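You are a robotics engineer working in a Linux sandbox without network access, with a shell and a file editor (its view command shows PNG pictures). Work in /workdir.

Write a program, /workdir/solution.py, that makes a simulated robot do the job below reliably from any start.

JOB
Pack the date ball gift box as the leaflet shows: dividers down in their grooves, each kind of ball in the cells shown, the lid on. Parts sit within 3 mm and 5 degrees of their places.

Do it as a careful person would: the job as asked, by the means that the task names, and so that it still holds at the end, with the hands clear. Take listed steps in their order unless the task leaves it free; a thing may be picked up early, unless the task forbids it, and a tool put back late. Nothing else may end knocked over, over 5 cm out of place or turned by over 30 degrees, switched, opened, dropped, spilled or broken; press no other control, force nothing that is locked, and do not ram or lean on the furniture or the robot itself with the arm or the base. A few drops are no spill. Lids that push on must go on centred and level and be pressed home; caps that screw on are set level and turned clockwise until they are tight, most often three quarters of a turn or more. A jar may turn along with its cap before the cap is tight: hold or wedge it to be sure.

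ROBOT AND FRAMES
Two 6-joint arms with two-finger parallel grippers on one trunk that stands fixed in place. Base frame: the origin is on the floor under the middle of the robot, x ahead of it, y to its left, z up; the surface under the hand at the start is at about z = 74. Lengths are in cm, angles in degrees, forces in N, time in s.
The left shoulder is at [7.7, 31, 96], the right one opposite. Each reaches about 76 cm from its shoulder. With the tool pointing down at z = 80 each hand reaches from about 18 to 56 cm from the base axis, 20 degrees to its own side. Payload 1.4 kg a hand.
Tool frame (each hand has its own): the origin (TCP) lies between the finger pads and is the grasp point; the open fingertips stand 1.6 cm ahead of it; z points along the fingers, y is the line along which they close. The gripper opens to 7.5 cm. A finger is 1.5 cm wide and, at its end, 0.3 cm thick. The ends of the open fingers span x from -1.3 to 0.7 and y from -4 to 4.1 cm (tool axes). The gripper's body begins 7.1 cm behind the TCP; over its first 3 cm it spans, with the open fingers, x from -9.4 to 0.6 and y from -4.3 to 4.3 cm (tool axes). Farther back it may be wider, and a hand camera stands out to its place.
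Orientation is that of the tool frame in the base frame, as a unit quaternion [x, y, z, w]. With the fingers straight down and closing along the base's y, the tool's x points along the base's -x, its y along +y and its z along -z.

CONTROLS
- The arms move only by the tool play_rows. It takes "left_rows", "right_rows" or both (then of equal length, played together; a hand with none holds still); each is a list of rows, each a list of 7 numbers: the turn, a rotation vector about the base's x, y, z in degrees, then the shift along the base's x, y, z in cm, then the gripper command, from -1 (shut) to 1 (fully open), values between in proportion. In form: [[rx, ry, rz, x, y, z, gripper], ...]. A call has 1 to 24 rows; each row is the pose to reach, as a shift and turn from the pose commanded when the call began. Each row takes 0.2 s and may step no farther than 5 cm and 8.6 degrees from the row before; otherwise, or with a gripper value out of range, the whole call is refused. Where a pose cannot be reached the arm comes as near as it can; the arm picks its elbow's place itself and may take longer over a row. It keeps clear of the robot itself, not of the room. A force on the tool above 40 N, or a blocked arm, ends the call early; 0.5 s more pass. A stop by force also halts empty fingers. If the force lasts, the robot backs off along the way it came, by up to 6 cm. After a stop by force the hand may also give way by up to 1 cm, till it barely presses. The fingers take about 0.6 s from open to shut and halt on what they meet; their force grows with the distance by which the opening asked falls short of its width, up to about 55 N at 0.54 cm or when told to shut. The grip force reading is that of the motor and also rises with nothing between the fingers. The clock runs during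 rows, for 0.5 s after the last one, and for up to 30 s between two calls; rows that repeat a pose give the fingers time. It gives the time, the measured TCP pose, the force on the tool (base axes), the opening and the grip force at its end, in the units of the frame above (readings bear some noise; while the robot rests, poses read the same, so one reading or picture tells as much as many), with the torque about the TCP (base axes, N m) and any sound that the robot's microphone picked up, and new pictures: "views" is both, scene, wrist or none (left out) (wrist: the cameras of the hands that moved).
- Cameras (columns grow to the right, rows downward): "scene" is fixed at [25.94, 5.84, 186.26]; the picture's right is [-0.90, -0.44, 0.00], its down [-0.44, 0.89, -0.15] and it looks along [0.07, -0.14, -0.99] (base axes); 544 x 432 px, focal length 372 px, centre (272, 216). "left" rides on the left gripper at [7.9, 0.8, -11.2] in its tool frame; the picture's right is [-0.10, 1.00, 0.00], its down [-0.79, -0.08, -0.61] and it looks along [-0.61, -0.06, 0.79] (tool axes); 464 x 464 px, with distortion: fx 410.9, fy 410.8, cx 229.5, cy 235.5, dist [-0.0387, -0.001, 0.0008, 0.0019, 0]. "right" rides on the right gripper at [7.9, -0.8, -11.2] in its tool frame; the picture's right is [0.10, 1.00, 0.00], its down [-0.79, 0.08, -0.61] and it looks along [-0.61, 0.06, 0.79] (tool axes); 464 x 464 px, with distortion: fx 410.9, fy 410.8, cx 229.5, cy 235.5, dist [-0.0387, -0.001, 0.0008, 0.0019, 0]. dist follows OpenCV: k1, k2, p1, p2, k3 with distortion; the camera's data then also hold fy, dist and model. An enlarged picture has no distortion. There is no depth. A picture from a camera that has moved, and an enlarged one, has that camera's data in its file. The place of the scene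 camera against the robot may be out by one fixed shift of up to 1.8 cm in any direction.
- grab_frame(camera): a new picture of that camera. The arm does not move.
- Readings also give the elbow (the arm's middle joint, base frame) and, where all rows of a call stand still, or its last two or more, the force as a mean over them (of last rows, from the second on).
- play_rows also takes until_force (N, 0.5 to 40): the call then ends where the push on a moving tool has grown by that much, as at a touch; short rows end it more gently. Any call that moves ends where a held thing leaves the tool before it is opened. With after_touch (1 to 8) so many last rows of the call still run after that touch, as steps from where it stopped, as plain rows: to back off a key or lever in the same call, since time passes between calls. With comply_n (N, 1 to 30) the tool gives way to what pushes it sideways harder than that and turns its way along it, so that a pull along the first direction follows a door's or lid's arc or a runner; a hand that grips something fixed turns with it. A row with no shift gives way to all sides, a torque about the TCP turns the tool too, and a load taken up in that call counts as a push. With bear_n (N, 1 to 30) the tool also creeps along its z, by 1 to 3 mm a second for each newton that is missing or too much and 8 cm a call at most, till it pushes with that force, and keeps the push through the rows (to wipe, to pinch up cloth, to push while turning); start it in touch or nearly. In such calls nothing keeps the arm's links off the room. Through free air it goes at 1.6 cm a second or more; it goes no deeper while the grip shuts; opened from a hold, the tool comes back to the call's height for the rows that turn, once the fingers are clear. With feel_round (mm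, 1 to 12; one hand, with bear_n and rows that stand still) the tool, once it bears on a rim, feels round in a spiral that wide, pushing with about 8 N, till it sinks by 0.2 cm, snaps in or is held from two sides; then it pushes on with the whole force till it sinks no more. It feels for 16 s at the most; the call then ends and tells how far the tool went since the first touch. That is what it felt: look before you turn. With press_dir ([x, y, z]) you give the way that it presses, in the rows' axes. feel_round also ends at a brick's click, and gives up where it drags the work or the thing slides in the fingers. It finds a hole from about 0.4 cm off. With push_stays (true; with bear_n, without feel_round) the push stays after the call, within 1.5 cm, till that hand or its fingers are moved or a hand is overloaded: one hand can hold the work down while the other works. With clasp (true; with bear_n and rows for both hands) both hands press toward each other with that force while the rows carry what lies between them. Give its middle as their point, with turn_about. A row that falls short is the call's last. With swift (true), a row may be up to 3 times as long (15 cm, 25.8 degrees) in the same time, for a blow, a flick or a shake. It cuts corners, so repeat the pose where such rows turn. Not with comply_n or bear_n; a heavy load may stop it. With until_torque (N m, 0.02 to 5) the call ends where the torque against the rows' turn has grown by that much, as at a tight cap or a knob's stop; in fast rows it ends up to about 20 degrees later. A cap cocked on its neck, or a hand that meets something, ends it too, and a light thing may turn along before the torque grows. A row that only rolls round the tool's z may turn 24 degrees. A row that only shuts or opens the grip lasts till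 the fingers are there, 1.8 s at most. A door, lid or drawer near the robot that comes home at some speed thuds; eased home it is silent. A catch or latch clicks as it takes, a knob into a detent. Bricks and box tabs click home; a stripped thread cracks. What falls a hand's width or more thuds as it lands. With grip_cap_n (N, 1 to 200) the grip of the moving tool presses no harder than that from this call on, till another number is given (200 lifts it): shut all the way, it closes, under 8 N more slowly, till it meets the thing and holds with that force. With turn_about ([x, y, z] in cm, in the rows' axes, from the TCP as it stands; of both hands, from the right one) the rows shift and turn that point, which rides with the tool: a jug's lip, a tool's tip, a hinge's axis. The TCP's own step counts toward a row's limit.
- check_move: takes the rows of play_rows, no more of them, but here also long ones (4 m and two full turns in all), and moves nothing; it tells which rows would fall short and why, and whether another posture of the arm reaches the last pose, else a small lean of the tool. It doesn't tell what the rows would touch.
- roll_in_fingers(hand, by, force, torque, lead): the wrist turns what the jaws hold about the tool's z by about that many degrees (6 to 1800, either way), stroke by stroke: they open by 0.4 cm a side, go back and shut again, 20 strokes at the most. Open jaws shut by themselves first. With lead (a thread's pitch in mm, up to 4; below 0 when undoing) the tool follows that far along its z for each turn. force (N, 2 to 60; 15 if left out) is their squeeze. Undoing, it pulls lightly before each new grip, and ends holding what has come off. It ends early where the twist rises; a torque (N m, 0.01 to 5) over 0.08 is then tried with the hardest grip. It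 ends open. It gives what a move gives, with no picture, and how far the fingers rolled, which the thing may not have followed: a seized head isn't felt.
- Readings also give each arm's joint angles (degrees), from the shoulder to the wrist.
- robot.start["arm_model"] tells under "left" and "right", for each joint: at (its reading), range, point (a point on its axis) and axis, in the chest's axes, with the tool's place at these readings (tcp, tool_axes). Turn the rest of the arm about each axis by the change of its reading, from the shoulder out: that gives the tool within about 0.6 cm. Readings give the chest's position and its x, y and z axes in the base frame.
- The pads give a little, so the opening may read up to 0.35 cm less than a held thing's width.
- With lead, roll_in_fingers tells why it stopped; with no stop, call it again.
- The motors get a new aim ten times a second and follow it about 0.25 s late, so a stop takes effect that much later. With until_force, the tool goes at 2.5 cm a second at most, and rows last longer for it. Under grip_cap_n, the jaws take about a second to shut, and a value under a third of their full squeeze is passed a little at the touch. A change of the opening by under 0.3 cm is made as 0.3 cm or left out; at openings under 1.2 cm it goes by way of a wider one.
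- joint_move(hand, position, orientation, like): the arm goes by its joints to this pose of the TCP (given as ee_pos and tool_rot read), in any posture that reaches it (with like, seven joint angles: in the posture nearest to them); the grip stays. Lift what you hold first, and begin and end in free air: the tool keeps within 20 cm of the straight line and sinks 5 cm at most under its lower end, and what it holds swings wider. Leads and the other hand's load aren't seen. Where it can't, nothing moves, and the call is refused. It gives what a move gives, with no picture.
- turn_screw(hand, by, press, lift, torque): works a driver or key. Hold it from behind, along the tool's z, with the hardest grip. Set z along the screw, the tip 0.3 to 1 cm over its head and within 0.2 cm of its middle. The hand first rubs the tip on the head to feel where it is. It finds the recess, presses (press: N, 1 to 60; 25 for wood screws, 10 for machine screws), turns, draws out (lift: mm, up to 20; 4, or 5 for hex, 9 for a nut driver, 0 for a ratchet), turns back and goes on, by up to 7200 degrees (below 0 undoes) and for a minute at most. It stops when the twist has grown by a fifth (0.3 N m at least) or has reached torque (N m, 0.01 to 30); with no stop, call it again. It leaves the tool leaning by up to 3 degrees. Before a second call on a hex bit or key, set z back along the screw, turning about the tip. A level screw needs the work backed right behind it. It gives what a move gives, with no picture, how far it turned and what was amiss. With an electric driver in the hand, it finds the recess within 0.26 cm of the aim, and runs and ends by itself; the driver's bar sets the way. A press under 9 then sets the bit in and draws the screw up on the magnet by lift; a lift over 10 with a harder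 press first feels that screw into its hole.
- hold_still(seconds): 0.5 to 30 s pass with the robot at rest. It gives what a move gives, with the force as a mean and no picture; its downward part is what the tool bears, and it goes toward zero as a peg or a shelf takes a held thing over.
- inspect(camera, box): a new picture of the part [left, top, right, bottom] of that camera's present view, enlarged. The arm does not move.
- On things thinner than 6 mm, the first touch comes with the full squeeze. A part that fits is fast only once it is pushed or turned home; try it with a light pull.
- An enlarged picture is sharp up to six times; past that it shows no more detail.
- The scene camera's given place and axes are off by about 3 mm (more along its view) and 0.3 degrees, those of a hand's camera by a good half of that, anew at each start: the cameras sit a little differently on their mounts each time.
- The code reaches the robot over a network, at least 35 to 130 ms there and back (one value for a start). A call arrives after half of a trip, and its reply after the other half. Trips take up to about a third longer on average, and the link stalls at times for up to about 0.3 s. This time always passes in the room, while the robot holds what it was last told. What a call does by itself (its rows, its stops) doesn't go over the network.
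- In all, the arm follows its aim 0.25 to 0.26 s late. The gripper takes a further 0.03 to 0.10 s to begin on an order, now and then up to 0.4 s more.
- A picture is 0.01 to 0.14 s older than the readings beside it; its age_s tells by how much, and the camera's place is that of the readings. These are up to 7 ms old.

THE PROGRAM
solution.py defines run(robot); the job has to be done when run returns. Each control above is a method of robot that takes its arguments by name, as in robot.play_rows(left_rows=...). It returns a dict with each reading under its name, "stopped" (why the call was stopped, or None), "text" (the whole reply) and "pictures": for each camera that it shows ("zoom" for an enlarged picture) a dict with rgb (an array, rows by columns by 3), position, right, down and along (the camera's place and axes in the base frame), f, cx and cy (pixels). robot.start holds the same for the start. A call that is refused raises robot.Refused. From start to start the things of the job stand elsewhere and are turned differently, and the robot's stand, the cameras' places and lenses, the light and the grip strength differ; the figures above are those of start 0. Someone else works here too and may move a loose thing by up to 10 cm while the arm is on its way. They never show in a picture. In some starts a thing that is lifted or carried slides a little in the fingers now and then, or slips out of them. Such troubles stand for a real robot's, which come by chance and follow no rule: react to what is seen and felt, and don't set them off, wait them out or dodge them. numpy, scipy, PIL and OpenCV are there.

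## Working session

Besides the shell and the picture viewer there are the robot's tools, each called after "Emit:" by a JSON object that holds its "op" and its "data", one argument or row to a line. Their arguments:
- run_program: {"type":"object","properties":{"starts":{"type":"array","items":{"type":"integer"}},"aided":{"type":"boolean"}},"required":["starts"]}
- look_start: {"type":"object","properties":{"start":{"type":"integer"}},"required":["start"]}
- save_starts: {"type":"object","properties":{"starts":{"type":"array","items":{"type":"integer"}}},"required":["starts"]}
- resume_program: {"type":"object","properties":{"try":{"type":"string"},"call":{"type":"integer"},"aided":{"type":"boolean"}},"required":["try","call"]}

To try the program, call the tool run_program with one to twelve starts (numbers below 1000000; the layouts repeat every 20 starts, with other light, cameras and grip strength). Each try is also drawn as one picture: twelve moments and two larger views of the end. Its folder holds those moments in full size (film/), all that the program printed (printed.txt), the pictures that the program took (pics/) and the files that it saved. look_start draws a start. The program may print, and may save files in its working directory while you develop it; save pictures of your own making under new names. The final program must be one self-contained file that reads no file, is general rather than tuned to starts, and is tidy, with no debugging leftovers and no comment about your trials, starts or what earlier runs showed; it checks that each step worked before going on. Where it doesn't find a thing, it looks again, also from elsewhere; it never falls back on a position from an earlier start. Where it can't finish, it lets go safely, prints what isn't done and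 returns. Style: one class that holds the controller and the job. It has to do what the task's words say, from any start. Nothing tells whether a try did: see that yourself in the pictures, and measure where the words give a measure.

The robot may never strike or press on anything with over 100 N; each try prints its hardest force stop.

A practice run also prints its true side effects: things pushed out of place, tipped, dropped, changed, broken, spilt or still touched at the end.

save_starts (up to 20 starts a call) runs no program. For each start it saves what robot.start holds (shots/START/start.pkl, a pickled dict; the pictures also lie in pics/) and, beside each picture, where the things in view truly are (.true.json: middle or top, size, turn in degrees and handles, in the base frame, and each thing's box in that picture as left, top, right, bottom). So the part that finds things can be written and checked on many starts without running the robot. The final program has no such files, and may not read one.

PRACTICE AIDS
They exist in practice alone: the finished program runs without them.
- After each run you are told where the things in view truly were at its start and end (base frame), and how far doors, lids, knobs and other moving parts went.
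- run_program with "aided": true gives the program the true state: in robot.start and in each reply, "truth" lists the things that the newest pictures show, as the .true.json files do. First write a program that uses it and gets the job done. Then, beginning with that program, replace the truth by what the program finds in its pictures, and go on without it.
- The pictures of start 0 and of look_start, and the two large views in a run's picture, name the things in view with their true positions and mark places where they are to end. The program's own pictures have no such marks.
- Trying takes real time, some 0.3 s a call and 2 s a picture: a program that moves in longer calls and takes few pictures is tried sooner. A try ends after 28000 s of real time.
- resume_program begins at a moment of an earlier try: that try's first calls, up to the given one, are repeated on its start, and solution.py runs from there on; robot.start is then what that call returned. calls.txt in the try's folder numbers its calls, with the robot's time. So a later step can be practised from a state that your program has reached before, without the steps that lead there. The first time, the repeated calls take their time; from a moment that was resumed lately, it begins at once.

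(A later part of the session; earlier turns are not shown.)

```bash
cd /workdir && wc -l src/*.py && cat src/d_setup.py src/e_arms.py
```

```text
  232 src/a_geometry.py
  112 src/b_models.py
  261 src/c_vision.py
  141 src/cc_balls.py
   27 src/d_setup.py
  264 src/e_arms.py
  224 src/f_job.py
  260 src/g_balls.py
 1521 total

# ---------------------------------------------------------------- the robot

def sense(arm, reply):
    """Take in an arm's readings. The place of the tool is given more finely than the joint angles."""
    q = np.array(reply[arm.name + "_joint angles"])[JOINTS]
    T, J, _ = forward(arm, q)
    arm.q = q + np.linalg.pinv(J[3:]) @ (reply[arm.name + "_ee_pos"] - T[:3, 3])
    arm.read = forward(arm, arm.q)[0]
    arm.hand.local, arm.hand.width = true_pose(arm, arm.read), reply[arm.name + "_grip_width"]


def make_arm(start, name):
    model, picture = start["arm_model"][name], start["pictures"][name]
    chest, tool = frame(start["chest position"]), frame(model["tcp"])
    chest[:3, :3] = np.array(start["chest axes"]).T
    tool[:3, :3] = Rot.from_matrix(np.array(model["tool_axes"]).T).as_matrix()
    axes, points, zero, limits = (np.array(model[key], float)[JOINTS] for key in ("axis", "point", "at", "range"))
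    limits[ELBOW, 0] = LEAST_BEND
    arm = Bag(name=name, side=1 if name == "left" else -1, chest=chest, tool=tool, axes=unit(axes), points=points,
              zero=zero, limits=limits, base=apply(chest, points[0]), hand=body(name, None, None, slack=HAND_SLACK),
              opening=FULL_OPENING, pickup=None, least_width=0, adrift=False, sag=np.zeros(6), drag=JOINT_DRAG,
              site="start", bias=np.zeros(6), biases={})
    sense(arm, start)
    arm.mount = arm.hand.mount = inv(arm.read) @ camera_frame(picture)
    arm.command, arm.lens = arm.read, make_view(picture, arm.hand)
    return arm

class Packer:
    """The controller and the job."""

    def __init__(self, robot):
        self.robot = robot
        self.left, self.right = self.arms = [make_arm(robot.start, name) for name in ("left", "right")]
        self.box = body("box", box_shape(), frame((38, -5, TABLE_Z)), slack=RESTING_SLACK)
        self.lid = body("lid", lid_shape(), frame((55, -5, TABLE_Z + LID_REST)), slack=RESTING_SLACK)
        self.rack = body("rack", rack_shape(), frame((39, -28, TABLE_Z)), slack=RESTING_SLACK)
        self.dividers = [body("short divider" if k else "long divider", divider_shape(k == 0),
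                              frame((0, -k * RACK_PITCH, RACK_TOP)), self.rack, RACKED_SLACK) for k in range(6)]
        self.key, self.balls, self.packed, self.vacated, self.failures, self.rims = None, [], {}, [], [], np.zeros((0, 3))

    # ------------------------------------------------------------ moving

    def other(self, arm):
        return self.left if arm is self.right else self.right

    def note(self, reply):
        for arm in self.arms:
            sense(arm, reply)
        return reply

    def play(self, arm, poses, **options):
        """Command these poses, a row each. Tells whether they were played to the end."""
        while len(poses):
            rows = [[*map(float, gap(arm.command, T)), 2 * arm.opening / FULL_OPENING - 1] for T in poses[:24]]
            reply = self.note(self.robot.play_rows(**{arm.name + "_rows": rows}, views="none", **options))
            arm.command, poses = poses[:24][-1], poses[24:]
            if reply["stopped"] or "out of reach" in reply["text"]:
                arm.command, arm.adrift = arm.read, True
                return False
        return True

    def grip(self, arm, opening, **cap):
        """Work the fingers. The joints are not led meanwhile, or they would creep on."""
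        arm.opening = opening
        self.play(arm, paced(arm.command, [forward(arm, arm.q + arm.sag)[0]] * (8 if cap else 3)), **cap)

    def drive(self, arm, path, free):
        """Take the joints along a path. Each is led by its dead band, which free moves measure."""
        heading, turning_point, commands = np.zeros(6), arm.q, []
        for last, q in zip([arm.q, *path], path):
            onward = np.where(np.abs(q - last) > 0.015, np.sign(q - last), heading)
            heading, turning_point = onward, np.where(onward != heading, last, turning_point)
            commands.append(q + arm.sag + heading * arm.drag)
        poses = [forward(arm, q)[0] for q in commands + [commands[-1]] * 2]
        if not self.play(arm, paced(arm.command, poses)):
            return False
        error = path[-1] - arm.q
        if free and arm.adrift:
            arm.command, arm.adrift = forward(arm, commands[-1] - error)[0], False
        elif free and np.abs(error).max() > 1.8:
            arm.adrift = True
        elif free:
            telling = (heading * (arm.q - turning_point) > 0.08) | (heading * error > 0)
            error = np.clip(error, -0.7, 0.7) * telling
            arm.sag = 0.98 * arm.sag + 0.3 * error
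            arm.drag = np.clip(arm.drag + 0.2 * heading * error, 0.1, 1.8)
        return True

    def route(self, arm, goals, pace):
        """Joint angles for straight lines through these poses of the hand, easing in at the last."""
        poses, last = [], arm.read
        for goal in goals:
            goal = read_pose(arm, goal)
            step = gap(last, goal)
            n = int(max(norm(step[3:]), norm(step[:3]) / 2.2) / pace) + 1
            poses += [moved(last, step * k / n) for k in range(1, n + 1)]
            last = goal
        poses[-1:] = [moved(last, -step / n * share) for share in (0.5, 0.2, 0.07, 0)]
        path = [arm.q]
        for T in poses:
            path.append(inverse(arm, T, path[-1])[0])
        return path[1:]

    def move(self, arm, goal, free=True):
        return self.drive(arm, self.route(arm, [goal], 2.5), free)

    def shift_joints(self, arm, step, free=True):
        """A small move of some joints. Those that have too short a way take a run-up; the shoulder ends sinking."""
        goal, heading = arm.q + step, np.sign(step)
        heading[SHOULDER] = abs(heading[SHOULDER])
        back = step - heading * np.maximum(heading * step, JOINT_RUN_UP)
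        if np.abs(back).max() > 0.01:
            self.drive(arm, [arm.q + back], free)
        run = heading * np.maximum(heading * (goal - arm.q), 0)
        return self.drive(arm, [arm.q + run * (1 - left ** 2) for left in np.linspace(1, 0, 8)[1:]], free)

    def sink(self, arm, angle):
        """Lower the hand by the shoulder alone, pushing a little harder where it stops short."""
        goal = arm.q[SHOULDER] + angle
        for extra in (0, 0.3, 0.7):
            if arm.q[SHOULDER] < goal - 0.25:
                self.shift_joints(arm, np.eye(6)[SHOULDER] * (goal + extra - arm.q[SHOULDER]), False)

    def nudge(self, arm, goal, points, levelling=0.5, free=True):
        """A fine move that brings these points of the hand where the goal has them, with as few joints as will do.

        What the shoulder alone could make good counts little. The points' differences in height count by levelling.
        """
        J, now = forward(arm, arm.q)[1], apply(arm.hand.local, points)
        effects = [J[3:] + np.radians(1) * np.cross(J[:3].T, r).T for r in now - arm.hand.local[:3, 3]]
        table = np.dstack([effects, apply(goal, points) - now])
        height = table[:, 2].mean(0)
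        table = (table - table[..., SHOULDER, None] * height / height[SHOULDER]) * [[1], [1], [levelling]]
        table = np.vstack([*table, 0.4 * height, 0.03 * np.c_[J[:3], gap(arm.hand.local, goal)[:3]]])
        options = []
        for used in product((0, 1), repeat=6):
            effect = table[:, :6] * used
            step = np.linalg.lstsq(effect, table[:, 6], rcond=None)[0] * used
            scatter = ((effect * (JOINT_SCATTER + 0.04 * np.abs(step))) ** 2).sum()
            options.append((norm(effect @ step - table[:, 6]) ** 2 + 0.7 * scatter, step))
        return self.shift_joints(arm, min(options[1:], key=lambda option: option[0])[1], free)

    def bear(self, arm, goal, force, point):
        """Push down at a point, on the way to a pose as read: each joint is led by as much as its load bends it."""
        J, q = forward(arm, arm.q)[1], inverse(arm, goal, arm.q, -5)[0]
        lever = (point - arm.hand.local[:3, 3]) / 100
        torques = np.degrees(J[3:].T @ -UP) / 100 + J[:3].T @ np.cross(lever, -UP)
        lead = np.degrees(force * torques / JOINT_STIFFNESS) + arm.drag * np.sign(np.round(q - arm.q, 1))
        steps = np.linspace(inverse(arm, arm.command, arm.q, -5)[0], q + arm.sag + lead, 5)[[1, 2, 3, 4, 4, 4]]
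        return self.play(arm, paced(arm.command, [forward(arm, step)[0] for step in steps]))

    def travel(self, arm, goal, site, height=88.0):
        """Rise, cross to another site at a safe height, and sink to the goal.

        Where the other arm is in the way, it is parked first. Where the trunk is, the hand goes outward first.
        """
        arm.site, arm.bias, other = site, arm.biases.get(site, arm.bias), self.other(arm)
        for outward in (0, 5):
            arm.hand.local = true_pose(arm, arm.read)
            start = frame((outward, 0, 0)) @ arm.hand.local
            way = [start] * bool(outward) + [raised(T, max(0, height - T[2, 3])) for T in (start, goal)]
            path = self.route(arm, way + [goal], 3.0)
            if other.site != "park" and min(arms_gap(arm, q, other, other.q) for q in path) < ARM_GAP / 2:
                self.park(other)
            if self.drive(arm, path, True):
                return True
            if body_gap(arm, arm.read) > 0:
                break
        return False

    def park(self, arm):
        if not any(self.travel(arm, tool_frame((25, 52 * arm.side, 100)), "park", height) for height in (98, 92, 95)):
            raise RuntimeError(f"the {arm.name} arm could not be cleared away")

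    def miss(self, arm, goal):
        """How far the arm falls short of a pose."""
        return inverse(arm, read_pose(arm, goal), rest_angles(arm, goal), 4.0)[1]

    def clearance(self, arm, goal, other_goal):
        """The gap between the arms when this one is at its goal and the other at the other."""
        other = self.other(arm)
        q, other_q = (inverse(one, T, rest_angles(one, T))[0] for one, T in ((arm, goal), (other, other_goal)))
        return arms_gap(arm, q, other, other_q)

    def strain(self, arm, poses, bend=95):
        """How ill these poses suit an arm: 100 and more is out of reach, and a stretched elbow is set less exactly."""
        reached = [inverse(arm, read_pose(arm, T), rest_angles(arm, T), 4.0) for T in poses]
        cramped = max(0, -min(body_gap(arm, read_pose(arm, T)) for T in poses))
        return max(100 + miss if miss > 0.3 else max(0, bend - q[ELBOW]) for q, miss in reached) + cramped * (10 + 15 * cramped)

    # ------------------------------------------------------------ looking

    def view_of(self, arm, picture):
        arm.read = camera_frame(picture) @ inv(arm.mount)
        arm.q, arm.hand.local = inverse(arm, arm.read, arm.q, -5)[0], true_pose(arm, arm.read)
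        hands = [a.hand for a in self.arms]
        held = [part for part in self.dividers + [self.lid] if any(part.parent is hand for hand in hands)]
        return make_view(picture, arm.hand, hands, held + [ball for ball in self.balls if ball.parent is not None])

    def snap(self, arm):
        return self.view_of(arm, self.robot.grab_frame(camera=arm.name)["pictures"][arm.name])

    def zoom(self, arm, points, margin=1.5):
        """An enlarged picture of these points, with a margin in cm."""
        camera = aimed(arm.lens)
        pixels, depth = project(camera, points)
        half = min(np.ptp(pixels, axis=0).max() / 2 + margin * camera.f[0] / depth.min(), 231)
        middle = np.clip((pixels.min(0) + pixels.max(0)) / 2, half, 463 - half)
        reply = self.robot.inspect(camera=arm.name, box=[int(v) for v in np.r_[middle - half, middle + half]])
        return self.view_of(arm, reply["pictures"]["zoom"])

    def with_load(self, part):
        """A part, and the dividers and the lid that sit in or on it."""
        return [part] + [other for other in self.dividers + [self.lid] if other.parent is part]

    def settle(self, views, parts, reaches=(1.0, 0.5, 0.25, 0.15), least=0.55):
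        """Fit models to pictures. Where all of them are well matched, learn from that where the hands are."""
        bodies = parts + [view.eye for view in views]
        before = [b.local for b in bodies]
        fit(views, parts, reaches)
        if any(view.share < least or view.found < 25 for view in views):
            for b, local in zip(bodies, before):
                b.local = local
            return False
        for arm in self.arms:
            if any(view.eye is arm.hand for view in views):
                arm.bias = arm.biases[arm.site] = swing(arm, arm.read).T @ gap(arm.read, arm.hand.local)
        return True

    def recognise(self, arm, part, afar=False):
        """Find a part in the hand's picture. From close by a small offset is the hand's error, a large one a moved part."""
        view, parts, expected = self.snap(arm), self.with_load(part), part.local
        hand, doubt = arm.hand.local, 0 if afar else 2.0 if arm.site in arm.biases else 6.0
        share, relative, load = 0.6, None, [p.local for p in parts[1:]]
        for span, turn_by, step in [(20, 30, 1.0)] if afar else [(5, 6, 0.7), (13, 35, 1.0)]:
            for _, pose in seek(aimed(view), parts, span, turn_by, step) if share < 0.7 else ():
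                part.local = pose
                fit([view], parts, (1.6, 1.0, 0.5), rigid=True)
                fit([view], parts, (1.0, 1.0, 0.5, 0.25))
                if view.share > share and view.found > 40:
                    share, relative, load = view.share, inv(arm.hand.local) @ part.local, [p.local for p in parts[1:]]
                for thing, local in zip([arm.hand] + parts, [hand, expected] + load):
                    thing.local = local
        if relative is None:
            return False
        level = np.r_[np.degrees(np.cross((hand @ relative)[:3, 2], UP)), 0, 0, 0]
        seen = moved(hand, level) @ relative
        if part.slack == FALLEN_SLACK:
            part.local = hand @ relative
        elif norm(seen[:2, 3] - expected[:2, 3]) > doubt or abs(yaw_of(seen) - yaw_of(expected)) > 1 + 1.5 * doubt:
            part.local = frame((*seen[:2, 3], expected[2, 3]), yaw_of(seen))
        arm.hand.local = part.local @ inv(relative)
        if not self.settle([view], parts, (0.3, 0.15)):
            part.local, arm.hand.local = expected, hand
            return False
        part.seen = True
        return True

    def outlook(self, arm, target, angles, others=()):
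        """The first pose, of (bearing, elevation, range), that sees the target, clear of the other hand's poses."""
        options = []
        for heading, elevation, distance in angles:
            T = viewpoint(arm, target, heading, elevation, distance)
            crowding = max(0, 1 - body_gap(arm, T), *[ARM_GAP - self.clearance(arm, T, other) for other in others])
            options.append((max(self.miss(arm, T) - 0.3, 0) + crowding, T))
            if options[-1][0] == 0:
                break
        return min(options, key=lambda option: option[0])[1]

    def face(self, arm, target, site, elevation, distance):
        """Turn the hand's camera on a target, from straight behind it if the arm reaches that."""
        radial = bearing(target - arm.base)
        angles = [(share * radial, elevation + more, distance - abs(more) / 4)
                  for more in (0, -8, -16, 10, 20) for share in (0, 0.5, 1)]
        self.travel(arm, self.outlook(arm, target, angles), site)

    def find(self, arm, part):
        """Look at a whole part from close by, so that the hand knows where it is. If need be, search from afar first."""
        centre = part.shape.points.mean(0)
        for shift in [None] * part.seen + [(0, 0, 0), (0, -13, 0), (0, 13, 0), (-8, 0, 0), (8, 0, 0)]:
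            if shift:
                guess, part.local = part.local, frame(shift) @ part.local
                self.face(arm, apply(part.local, centre), "afar", 50, 46)
                if not self.recognise(arm, part, True):
                    part.local = guess
                    continue
            self.face(arm, apply(part.local, centre), part.name, 60, 35)
            if self.recognise(arm, part):
                return
        raise RuntimeError(f"the {part.name} was not found")
```

```bash
cd /workdir && cat src/f_job.py
```

```text
    # ------------------------------------------------------------ setting a part into or onto the box

    def offset(self, part, place):
        """How far the key points of a part are from where this place on the box has them, in the place's axes."""
        return apply(inv(self.box.local @ place) @ pose_of(part), part.shape.ends) - part.shape.ends

    def watch(self, arm, part, coarse=False):
        """Both cameras look at the box and at the part that the hand holds over it."""
        has_edges, ends = len(part.shape.points) > 0, apply(pose_of(part), part.shape.ends)
        views = [self.snap(arm), self.zoom(self.other(arm), ends, 3.5 if has_edges else 9)]
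        reaches = (1.6, 1.0, 0.5, 0.25, 0.15) if coarse else (0.6, 0.3, 0.15)
        if has_edges:
            return self.settle(views, self.with_load(self.box) + [part], reaches, 0.4) and part.share > 0.4
        if not self.settle(views, self.with_load(self.box), reaches):
            return False
        if part.kind is not None:
            reach = (0.8, 0.8, 0.15) if part.parent is self.box else 0.8 if coarse else 0.4
            centre, match = trace(views, ends[0], reach)
            part.share = match.sum()
            if match[0] > 0.15:
                part.local[:3, 3] = apply(inv(pose_of(part.parent)), centre)
        return True

    def station(self, arm, over, target, bearings):
        """Bring the other hand to where it sees a point of the box from the side, clear of the arm's pose over it."""
        watcher, stands = self.other(arm), ((35, 36), (42, 38), (35, 42), (42, 46))
        angles = [(yaw_of(self.box.local) + a, rise, far) for a in bearings for rise, far in stands]
        others = [raised(self.box.local @ over, height) for height in (-1, 6)]
        goal = self.outlook(watcher, apply(self.box.local, target), angles, others)
        if norm(gap(watcher.hand.local, goal)[3:]) > 1.5:
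            self.travel(watcher, goal, "watch")

    def bring(self, arm, part, entry, target, bearings):
        """Carry a part over its entry, till both cameras have it and the box in sight."""
        watcher = self.other(arm)
        for attempt in range(4):
            over, order = entry @ inv(part.local), np.roll(bearings, -attempt)
            if attempt:
                self.park(arm)
                self.find(watcher, self.box)
            if watcher.site == "watch":
                self.station(arm, over, target, order)
            elif watcher.site != "park":
                self.park(watcher)
            before = self.box.local
            self.travel(arm, raised(before @ over, 2.5), "box", (before @ over)[2, 3] + 4)
            if watcher.site != "watch":
                self.station(arm, over, target, order)
            if not self.holds(arm):
                return False
            seen = self.recognise(watcher, self.box)
            if seen and norm(gap(before, self.box.local)[3:]) < 1.5 and self.watch(arm, part, True):
                return True
        return False

    def holds(self, arm):
        return arm.hand.width > arm.least_width

    def landing(self, arm, part, entry):
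        """The shoulder turn that lowers a held part to the height of entry, and its offsets from entry there."""
        before, hand = self.offset(part, entry), arm.hand.local
        arm.hand.local = moved(hand, forward(arm, arm.q)[1][:, SHOULDER])
        rate = self.offset(part, entry) - before
        arm.hand.local = hand
        angle = -before[:, 2].mean() / rate[:, 2].mean()
        return angle, before + angle * rate

    def line_up(self, arm, part, entry, tolerance):
        """Nudge a part till the shoulder alone would lower it into its entry. The last word is the cameras'."""
        seen = True
        for patience in range(24):
            error = np.abs(self.landing(arm, part, entry)[1]).max(0) / tolerance / (1 + 0.07 * patience)
            if not (0.4 < self.offset(part, entry)[:, 2].mean() < 1.2 and error.max() < 1):
                swing_down = forward(arm, arm.q)[1][:, SHOULDER]
                goal = moved(self.box.local @ entry @ inv(part.local), swing_down * 0.75 / swing_down[5])
                seen = False
                if not self.nudge(arm, goal, apply(part.local, part.shape.ends), 0.5 if error[2] < 1 else 2):
                    break
            elif seen:
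                return True
            elif not (seen := self.watch(arm, part)):
                break
        return False

    def enter(self, arm, part, entry, tolerance):
        """Line a part up just over its entry and lower it, again and again till all its ends are past the rim."""
        for _ in range(8):
            if not self.line_up(arm, part, entry, tolerance):
                return False
            per_cm, height = -1 / forward(arm, arm.q)[1][5, SHOULDER], np.inf
            while self.over_rim(part) < height - 0.1:
                height = self.over_rim(part)
                self.sink(arm, (height + 0.4) * per_cm)
                if not self.watch(arm, part):
                    return False
                if self.over_rim(part) < -0.15:
                    return True
            rise = np.eye(6)[SHOULDER] * (0.75 - self.offset(part, entry)[:, 2].mean()) * per_cm
            self.drive(arm, [arm.q - rise * k / 3 for k in (1, 2, 3)], True)
            if not self.watch(arm, part):
                return False
        return False

    def over_rim(self, part):
        """How far the highest end of a part is above the rim."""
        return apply(pose_of(part), part.shape.ends)[:, 2].max() - self.box.local[2, 3] - RIM

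    def press(self, arm, part, place):
        """Level a part and push it straight down, harder only where it sticks, till it is home. Then take the push off."""
        start = read_pose(arm, levelled(pose_of(part)) @ inv(part.local))
        force, way = 2, self.offset(part, place)[:, 2].mean()
        while force < 35:
            sunk = start[2, 3] - arm.read[2, 3]
            if not self.bear(arm, raised(start, -sunk - 0.4), force, pose_of(part)[:3, 3]):
                break
            if start[2, 3] - arm.read[2, 3] < sunk + 0.2:
                force += 3
            if start[2, 3] - arm.read[2, 3] > way - 0.3:
                if not self.watch(arm, part) or self.offset(part, place)[:, 2].max() < 0.12:
                    break
        self.bear(arm, arm.read, 0, pose_of(part)[:3, 3])

    def back_off(self, arm, height=4.5):
        self.move(arm, raised(arm.hand.local, height))

    def clasp(self, arm, force, least, most):
        """Shut the fingers. If they meet nothing of a width between these, open them again and back off."""
        opening, arm.pickup, arm.least_width = arm.opening, arm.hand.local, 0.85 * least
        self.grip(arm, 0, grip_cap_n=force)
        if least < arm.hand.width < most:
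            return True
        self.grip(arm, opening)
        self.back_off(arm)
        return False

    def let_go(self, arm, part, room, parent, slack=None):
        self.grip(arm, arm.hand.width + room)
        attach(part, parent, slack)
        arm.pickup = None
        self.back_off(arm)

    def pinch(self, arm, part, grasp):
        """Take the lid by its knob, or a divider by its faces, which turn it into line with the pads."""
        arm.opening, parts = (4.4, [part]) if part is self.lid else (2.4, self.with_load(part.parent))
        for step, height in enumerate((3.5, 0, 0, 0)):
            goal = raised((pose_of(part) if part is self.lid else levelled(pose_of(part), 0.4)) @ grasp, height)
            if step < 2:
                arrived = self.move(arm, goal)
            elif (np.abs(apply(inv(goal), arm.hand.local[:3, 3])) > (0.4, 0.12, 0.25)).any():
                arrived = self.nudge(arm, goal, np.zeros((1, 3)), free=False)
            else:
                break
            if not (arrived and self.settle([self.snap(arm)], parts, least=0.35) and part.share > 0.35):
                self.back_off(arm)
                return False
        if not self.clasp(arm, FULL_GRIP, *((1.5, 3) if part is self.lid else (0.1, 1))):
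            return False
        if part is self.lid:
            attach(part, arm.hand, KNOB_SLACK)
        else:
            part.local = part.local @ frame(roll=-np.degrees(np.arcsin(pose_of(part)[2, 1])))
            attach(part, arm.hand, PINCHED_SLACK)
            held = inv(part.local)
            part.local = inv(tool_frame(held[:3, 3] * [1, 0, 1], 0, np.degrees(np.arctan2(held[0, 2], -held[2, 2]))))
        return True

    def fetch(self, arm, part, grasp, entry, target, bearings, tolerance):
        """Take a divider or the lid and set it into its entry. One that slips away is sought and taken again."""
        origin = part.parent, part.local, part.slack
        for _ in range(8):
            if part.parent is not arm.hand:
                self.find(arm, part.parent or part)
                if not self.pinch(arm, part, grasp):
                    continue
                self.back_off(arm)
            if self.bring(arm, part, entry, target, bearings) and self.enter(arm, part, entry, tolerance):
                return
            if not self.holds(arm):
                if part is self.lid:
                    origin = None, frame((pose_of(part) + origin[1])[:3, 3] * (0.5, 0.5, 0) + (TABLE_Z + 1.5) * UP), FALLEN_SLACK
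                (part.parent, part.local, part.slack), arm.pickup = origin, None
        raise RuntimeError(f"the {part.name} could not be {'set in' if part.parent is arm.hand else 'taken'}")

    def seat(self, arm, part, grasp, place):
        """Press a part home, let go and look whether it is down. If not, take it and press again."""
        for _ in range(3):
            self.press(arm, part, place)
            self.let_go(arm, part, 1.1, self.box, GROOVED_SLACK)
            part.local[:2, 3] = place[:2, 3]
            seen = self.settle([self.snap(one) for one in self.arms], self.with_load(self.box), (0.6, 0.3, 0.15), 0.45)
            if seen and part.share > 0.5 and self.offset(part, place)[:, 2].max() < 0.2:
                part.local, part.slack = place, SEATED_SLACK
                return
            if not self.pinch(arm, part, grasp):
                break
        raise RuntimeError(f"the {part.name} is not down in its place")

    def set_divider(self, k):
        arm, divider = self.right, self.dividers[k]
        place = frame((0, PITCH * (k - 3), FLOOR)) if k else frame((0, 0, FLOOR), 90)
        pitch = -np.degrees(CARD_HEAD_START / np.ptp(divider.shape.ends))
        entry = raised(place, CARD_HEIGHT) @ frame(yaw=-pitch * slant(arm, self.box.local @ place)[1], pitch=pitch)
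        target, bearings = ((0, place[1, 3], 3.8), (-70, -55, -40)) if k else ((0, 4, 3.8), (-25, -40, -10))
        grasps = [tip_frame((-PITCH / 2, 0, CARD_HEIGHT - 1.15), 0, tilt) for tilt in range(0, 36, 5)]
        costs = [self.strain(arm, [raised(self.box.local @ place @ grasp, h) for h in (2, 5)]) for grasp in grasps]
        grasp = grasps[np.argmin(costs + 2.5 * np.arange(len(costs)))]
        self.fetch(arm, divider, grasp, entry, target, bearings, (0.08, 0.07, 0.15))
        self.seat(arm, divider, grasp, place)

    def close_lid(self):
        lid, knob, options = self.lid, np.array([0, 0, LID_HEIGHT + KNOB_HEIGHT - 0.55]), []
        for arm, tilt in product(self.arms, range(0, 36, 7)):
            grasp = holding(knob, KNOB_IN_HAND, bearing(self.box.local[:3, 3] - arm.base) - yaw_of(self.box.local), tilt)
            costs = [self.strain(arm, [raised(T @ grasp, h) for h in (0, 5)], bend)
                     for T, bend in ((lid.local, 55), (raised(self.box.local, RIM), 95))]
            options.append((sum(costs) + 0.5 * tilt, arm, grasp))
        _, arm, grasp = min(options, key=lambda option: option[0])
        pitch, roll = np.degrees(LID_HEAD_START / np.ptp(lid.shape.ends[:, :2], axis=0))
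        entry = frame((0, 0, RIM + LID_HEAD_START / 2), 0, pitch, arm.side * roll)
        self.park(self.other(arm))
        self.fetch(arm, lid, grasp, entry, (0, 0, RIM), arm.side * np.array([45, 60, 30]), (0.1, 0.1, 0.2))
        self.seat(arm, lid, grasp, frame((0, 0, FLOOR)))
```

```bash
cd /workdir && cat src/g_balls.py
```

```text
    # ------------------------------------------------------------ balls

    def read_leaflet(self):
        """The leaflet stands behind the lid; its picture from above is low on the right."""
        for spot in ((14, -13, 9), (14, -4, 10), (14, -22, 10), (16, -13, 16), (14, 8, 10)):
            self.face(self.right, self.lid.local[:3, 3] + spot, "leaflet", 30, 38)
            self.key = read_key(self.snap(self.right))
            if self.key:
                return
        raise RuntimeError("the leaflet could not be read")

    def room_at(self, point):
        """How far a point on the table is from the box and from the lid."""
        return min((np.abs(apply(inv(part.local), point)[:2]) - (6, 15.2)).max() for part in (self.box, self.lid))

    def loose(self):
        return [ball for ball in self.balls if ball.parent is None]

    def missing(self):
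        """The kinds of which the key has more than are mapped."""
        return list(Counter(self.key) - Counter(ball.kind for ball in self.balls))

    def survey(self):
        """Map the balls that lie about, looking to the left of the box and then all round till none is missing."""
        self.balls, self.left.opening = list(self.packed.values()), max(self.left.opening, BALL_OPENING)
        self.park(self.right)
        self.find(self.left, self.box)
        for spot in ((-4, 33), (8, 33), (-10, 33), (0, 45), (0, 20), (-12, 12), (-12, -8), (10, 12), (10, -8), (0, -22)):
            self.face(self.left, np.r_[self.box.local[:2, 3] + spot, BALL_Z], "box", 60, 40)
            view = self.snap(self.left)
            self.rims = np.vstack([self.rims, spot_rims(view)])
            for seen in spot_balls(view):
                centre, as_knob = (at_height(view, project(view, seen)[0], z)[0] for z in (BALL_Z, BALL_Z + LID_HEIGHT))
                if self.room_at(centre) > 0 and self.room_at(as_knob) > -3:
                    self.balls = [ball for ball in self.balls if norm(pose_of(ball)[:3, 3] - centre) > 2.8]
                    self.balls.append(body("ball", ball_shape(), frame(centre), kind=kind_of(view, seen)))
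            if not self.missing():
                return
        self.rescue()

    def rescue(self):
        """A missing ball may have fallen into a cell. If that is not one for its kind, it is lifted out."""
        self.find(self.left, self.box)
        view, cells = self.snap(self.left), [cell for cell in range(len(CELLS)) if cell not in self.packed]
        traces = {cell: trace([view], apply(self.box.local, CELLS[cell]), (0.7, 0.7, 0.15)) for cell in cells}
        cell = max(cells, key=lambda cell: traces[cell][1][0])
        ball = body("ball", ball_shape(), frame(apply(inv(self.box.local), traces[cell][0])), self.box, kind=self.missing()[0])
        for _ in range(4):
            if not (arm := self.gather(ball, cell, (-45, 45))):
                return
            if ball.kind == self.key[cell]:
                self.let_go(arm, ball, 0.5, self.box)
                return self.tend(arm, ball, cell)
            self.grip(arm, 3.75)
            self.sink(arm, -0.6 / forward(arm, arm.q)[1][5, SHOULDER])
            self.grip(arm, 0, grip_cap_n=BALL_GRIP)
            ball.local = frame(CELLS[cell])
            self.back_off(arm, 6)
            if self.holds(arm):
                ball.parent, ball.local = arm.hand, frame((0, 0, FINGER_TIP))
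                self.lay_down(arm, ball, self.free_spot(arm))
                return self.survey()
            self.watch(arm, ball, True)

    def grasp_on(self, arm, centre, tilt):
        """The grasp on a ball that leaves the fingers most room for the least turn of the hand, and what it costs."""
        others = [ball.local[:3, 3] for ball in self.loose() if norm(ball.local[:3, 3] - centre) > 1]
        rims, options = self.rims[norm(self.rims - centre) < 5], []
        for turn_by in range(-90, 91, 15):
            grasp = holding(centre, BALL_IN_HAND, bearing(centre - arm.base) + turn_by, tilt)
            fingers = centre + np.outer((-2.6, -2, 2, 2.6), grasp[:3, 1])
            room = min(norm((fingers[:, None] - rims)[..., :2]).min(initial=1.3) - 0.3, *map(self.room_at, fingers[::3]),
                       *[norm(fingers - other).min() - BALL_RADIUS for other in others])
            cramped = max(0, -min(body_gap(arm, read_pose(arm, raised(grasp, height))) for height in (0, 3)))
            failed = sum(norm(step[:3]) < 35 and norm(step[3:]) < 3 for step in (gap(T, grasp) for T in self.failures))
            options.append((0.15 * abs(turn_by) + 40 * (1 - room) + 15 * cramped + 20 * failed, turn_by, grasp))
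        return next((grasp, cost) for cost, turn_by, grasp in sorted(options, key=lambda option: option[0])
                    if turn_by == 0 or self.miss(arm, grasp) < 0.3)

    def costs(self, arm, point, loose):
        """What each tilt costs an arm that holds a ball at this point, on the table or over the box."""
        grasps = [self.grasp_on(arm, point, tilt) if loose else (holding(point, BALL_IN_HAND, bearing(point - arm.base), tilt), 0)
                  for tilt in BALL_TILTS]
        return np.array([cost + self.strain(arm, [T, raised(T, 3)], 85) for T, cost in grasps]) + 0.4 * np.abs(BALL_TILTS)

    def close_in(self, arm, ball, grasp):
        """Bring the open fingers round a ball, looking at it anew at each stop."""
        mapped, sightings, arm.opening = ball.local[:3, 3].copy(), [], BALL_OPENING
        for back in (8, 3.5, 0, 0, 0):
            goal = frame(ball.local[:3, 3] - mapped) @ grasp @ frame((0, 0, -back))
            if not sightings:
                arrived = self.travel(arm, goal, "box", 85)
            elif len(sightings) < 3:
                arrived = self.move(arm, goal)
            elif (np.abs(apply(inv(arm.hand.local), ball.local[:3, 3]) - BALL_IN_HAND) > 0.22).any():
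                arrived = self.nudge(arm, goal, BALL_IN_HAND[None], free=False)
            else:
                break
            view = self.snap(arm)
            seen = spot_balls(view, ball.local[:3, 3], 1.5 if sightings else 4.5)
            seen = [centre for centre in seen if sightings or kind_of(view, centre) == ball.kind]
            if not (arrived and seen):
                self.back_off(arm)
                return False
            sightings.append((view.pose[:3, 3], min(seen, key=lambda centre: norm(centre - ball.local[:3, 3]))))
            ball.local[:3, 3] = pinpoint(np.r_[sightings[-1][1][:2], BALL_Z], (9, 9, 0.5), sightings)
        return True

    def take_ball(self, arm, ball, tilt):
        """Lift a ball with a light grip. A way that fails is noted, so that others are tried first."""
        grasp = self.grasp_on(arm, ball.local[:3, 3], tilt)[0]
        if self.close_in(arm, ball, grasp) and self.clasp(arm, BALL_GRIP, 2.85, 3.45):
            spot = np.r_[apply(grasp, BALL_IN_HAND)[:2], ball.local[2, 3]]
            in_hand = apply(inv(arm.hand.local), ball.local[:3, 3]) * [1, 0, 1]
            ball.parent, ball.local = arm.hand, inv(holding((0, 0, 0), in_hand, 0, tilt))
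            self.back_off(arm)
            if self.holds(arm):
                self.vacated.append(spot)
                return True
        self.failures.append(grasp)
        return False

    def lower_into(self, arm, part, entry, tolerance):
        """Bring a held ball, or the bare fingertips, down to this pose over a cell."""
        for _ in range(3):
            if self.bring(arm, part, entry, entry[:3, 3], arm.side * np.array([70, 55, 40])):
                if self.line_up(arm, part, entry, tolerance):
                    self.sink(arm, self.landing(arm, part, entry)[0])
                    return self.holds(arm)
            if not self.holds(arm):
                return False
        raise RuntimeError("the hand could not be brought over a cell")

    def place_ball(self, arm, ball, tilt, cell):
        """Carry a ball over its cell and let it go with the fingertips just clear of the dividers."""
        if arm is self.right or self.right.site != "watch":
            self.park(self.other(arm))
        if not self.take_ball(arm, ball, tilt):
            return False
        heading = bearing(apply(self.box.local, CELLS[cell]) - arm.base) - yaw_of(self.box.local)
        lowest = apply(holding((0, 0, 0), BALL_IN_HAND, 0, tilt), lowest_tip(tilt))[2]
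        if not self.lower_into(arm, ball, frame((*CELLS[cell, :2], RIM + 0.2 - lowest), heading), (0.1, 0.1, 1)):
            return False
        self.let_go(arm, ball, 0.55, self.box)
        return self.tend(arm, ball, cell)

    def tend(self, arm, ball, cell):
        """Look whether a ball lies in its cell. If it has rolled aside, ease it back to the middle."""
        for tries_left in range(5, -1, -1):
            ball.local = frame(CELLS[cell])
            if not (self.watch(arm, ball, True) and ball.share > 0.45):
                return False
            print("rests", ball.share, ball.local[:3, 3] - CELLS[cell], *true_offset(self, ball, frame(CELLS[cell])))  #DEV
            if not tries_left or norm((ball.local[:3, 3] - CELLS[cell])[:2]) < 0.27:
                break
            if not (arm := self.gather(ball, cell, range(-90, 90, 15))):
                return False
            self.let_go(arm, ball, 0.5, self.box)
        self.packed[cell] = ball
        self.balls = self.loose() + list(self.packed.values())
        return True

    def gather(self, ball, cell, headings):
        """Close the fingertips round the middle of a cell, along the way that its ball lies off. Gives the arm that has it."""
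        off, options = (ball.local[:3, 3] - CELLS[cell])[:2], []
        for arm, heading, tilt in product(self.arms, headings, BALL_TILTS):
            entry, hold = frame((*CELLS[cell, :2], RIM + 0.2), heading), holding((0, 0, 0), lowest_tip(tilt), 0, tilt)
            cost = self.strain(arm, [raised(self.box.local @ entry @ hold, height) for height in (0, 3)], 85)
            askew = wrap(heading + yaw_of(self.box.local) - bearing(self.box.local[:3, 3] - arm.base))
            options.append((cost + 0.4 * abs(tilt) + 0.2 * abs(askew) + 100 * abs(off @ entry[:2, 0]), arm, entry, hold))
        _, arm, entry, hold = min(options, key=lambda option: option[0])
        self.grip(arm, 2 * (abs(off @ entry[:2, 1]) + BALL_RADIUS + 0.15))
        self.lower_into(arm, body("fingertips", ball_shape(), inv(hold), arm.hand), entry, (0.1, 0.1, 1))
        return arm if self.clasp(arm, BALL_GRIP, 1.5, 3.45) else None

    def free_spot(self, arm):
        """Of the spots where balls have lain, the one that suits this arm best."""
        def crowding(spot):
            return sum(max(0, 4.5 - norm(ball.local[:3, 3] - spot)) for ball in self.loose())
        return min(self.vacated, key=lambda spot: self.costs(arm, spot, True).min() + 100 * crowding(spot))

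    def lay_down(self, arm, ball, spot):
        tilt = BALL_TILTS[self.costs(arm, spot, True).argmin()]
        goal = self.grasp_on(arm, spot + 0.15 * UP, tilt)[0] @ frame(BALL_IN_HAND - ball.local[:3, 3])
        self.park(self.other(arm))
        self.travel(arm, raised(goal, 1.5), "box", goal[2, 3] + 7)
        if not self.holds(arm):
            return False
        self.move(arm, goal, free=False)
        self.let_go(arm, ball, 0.8, None)
        return True

    def relay(self, kind):
        """The left hand lays a ball of this kind where the right hand reaches it."""
        spot, balls = self.free_spot(self.right), [ball for ball in self.loose() if ball.kind == kind]
        costs = np.array([self.costs(self.left, ball.local[:3, 3], True) for ball in balls]) + self.costs(self.left, spot, True)
        ball, tilt = balls[costs.min(1).argmin()], BALL_TILTS[costs.min(0).argmin()]
        self.park(self.right)
        return self.take_ball(self.left, ball, tilt) and self.lay_down(self.left, ball, spot)

    def fill_row(self, row):
        """Fill these cells, each time with the ball, the hand and the tilt that suit best."""
        for _ in range(18):
            cells, options = [cell for cell in row if cell not in self.packed], []
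            if not cells:
                return
            for arm in self.arms:
                there = {cell: self.costs(arm, apply(self.box.local, CELLS[cell] + UP), False) for cell in cells}
                for ball in self.loose():
                    if fitting := [cell for cell in cells if self.key[cell] == ball.kind]:
                        here = self.costs(arm, ball.local[:3, 3], True)
                        options += [(cost, arm, ball, tilt, cell) for cell in fitting
                                    for cost, tilt in zip(np.maximum(here, there[cell]), BALL_TILTS)]
            if options:
                cost, arm, ball, tilt, cell = min(options, key=lambda o: o[0] + 0.3 * norm(o[2].local[:3, 3] - self.right.base))
                if self.relay(ball.kind) if cost > 50 and self.vacated else self.place_ball(arm, ball, tilt, cell):
                    continue
            self.survey()
        raise RuntimeError("not all balls could be found and taken")

    # ------------------------------------------------------------ the whole job

    def prepare(self):
        """Find out how the cameras sit on the hands, where the box and the lid are, and what the leaflet shows."""
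        for arm in self.arms:
            self.park(arm)
            arm.hand.mount = frame(-fingertip_shift([arm.lens, self.snap(arm)])) @ arm.mount
        self.find(self.right, self.box)
        self.lid.local[:2, 3] = self.box.local[:2, 3] + (16, 0)
        self.rack.local[:2, 3] = self.box.local[:2, 3] + (0, -22)
        self.find(self.right, self.lid)
        self.read_leaflet()
        self.park(self.right)
        self.find(self.left, self.box)

    def withdraw(self):
        """Lay down what a hand still holds where it was taken, and clear both hands away."""
        for arm in sorted(self.arms, key=lambda one: one.pickup is not None):
            if arm.pickup is not None and arm.opening == 0 and self.holds(arm):
                self.travel(arm, raised(arm.pickup, 3), arm.site)
                self.move(arm, raised(arm.pickup, 0.2), free=False)
                self.grip(arm, arm.hand.width + 1)
            self.park(arm)

    def pack(self):
        steps = [("looking the things over", self.prepare), *((f"divider {k + 1}", partial(self.set_divider, k)) for k in range(6)),
                 ("finding the balls", self.survey), ("the far row", partial(self.fill_row, [0, 1, 2, 3, 4, 5])),
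                 ("the near row", partial(self.fill_row, [6, 7, 8, 9, 10, 11])), ("the lid", self.close_lid)]
        try:
            while steps:
                steps[0][1]()
                steps.pop(0)
        except (RuntimeError, self.robot.Refused) as trouble:
            print(f"Stopped: {trouble}. Not done: {', '.join(name for name, _ in steps)}.")
        with suppress(RuntimeError, self.robot.Refused):
            self.withdraw()


def run(robot):
    Packer(robot).pack()
```

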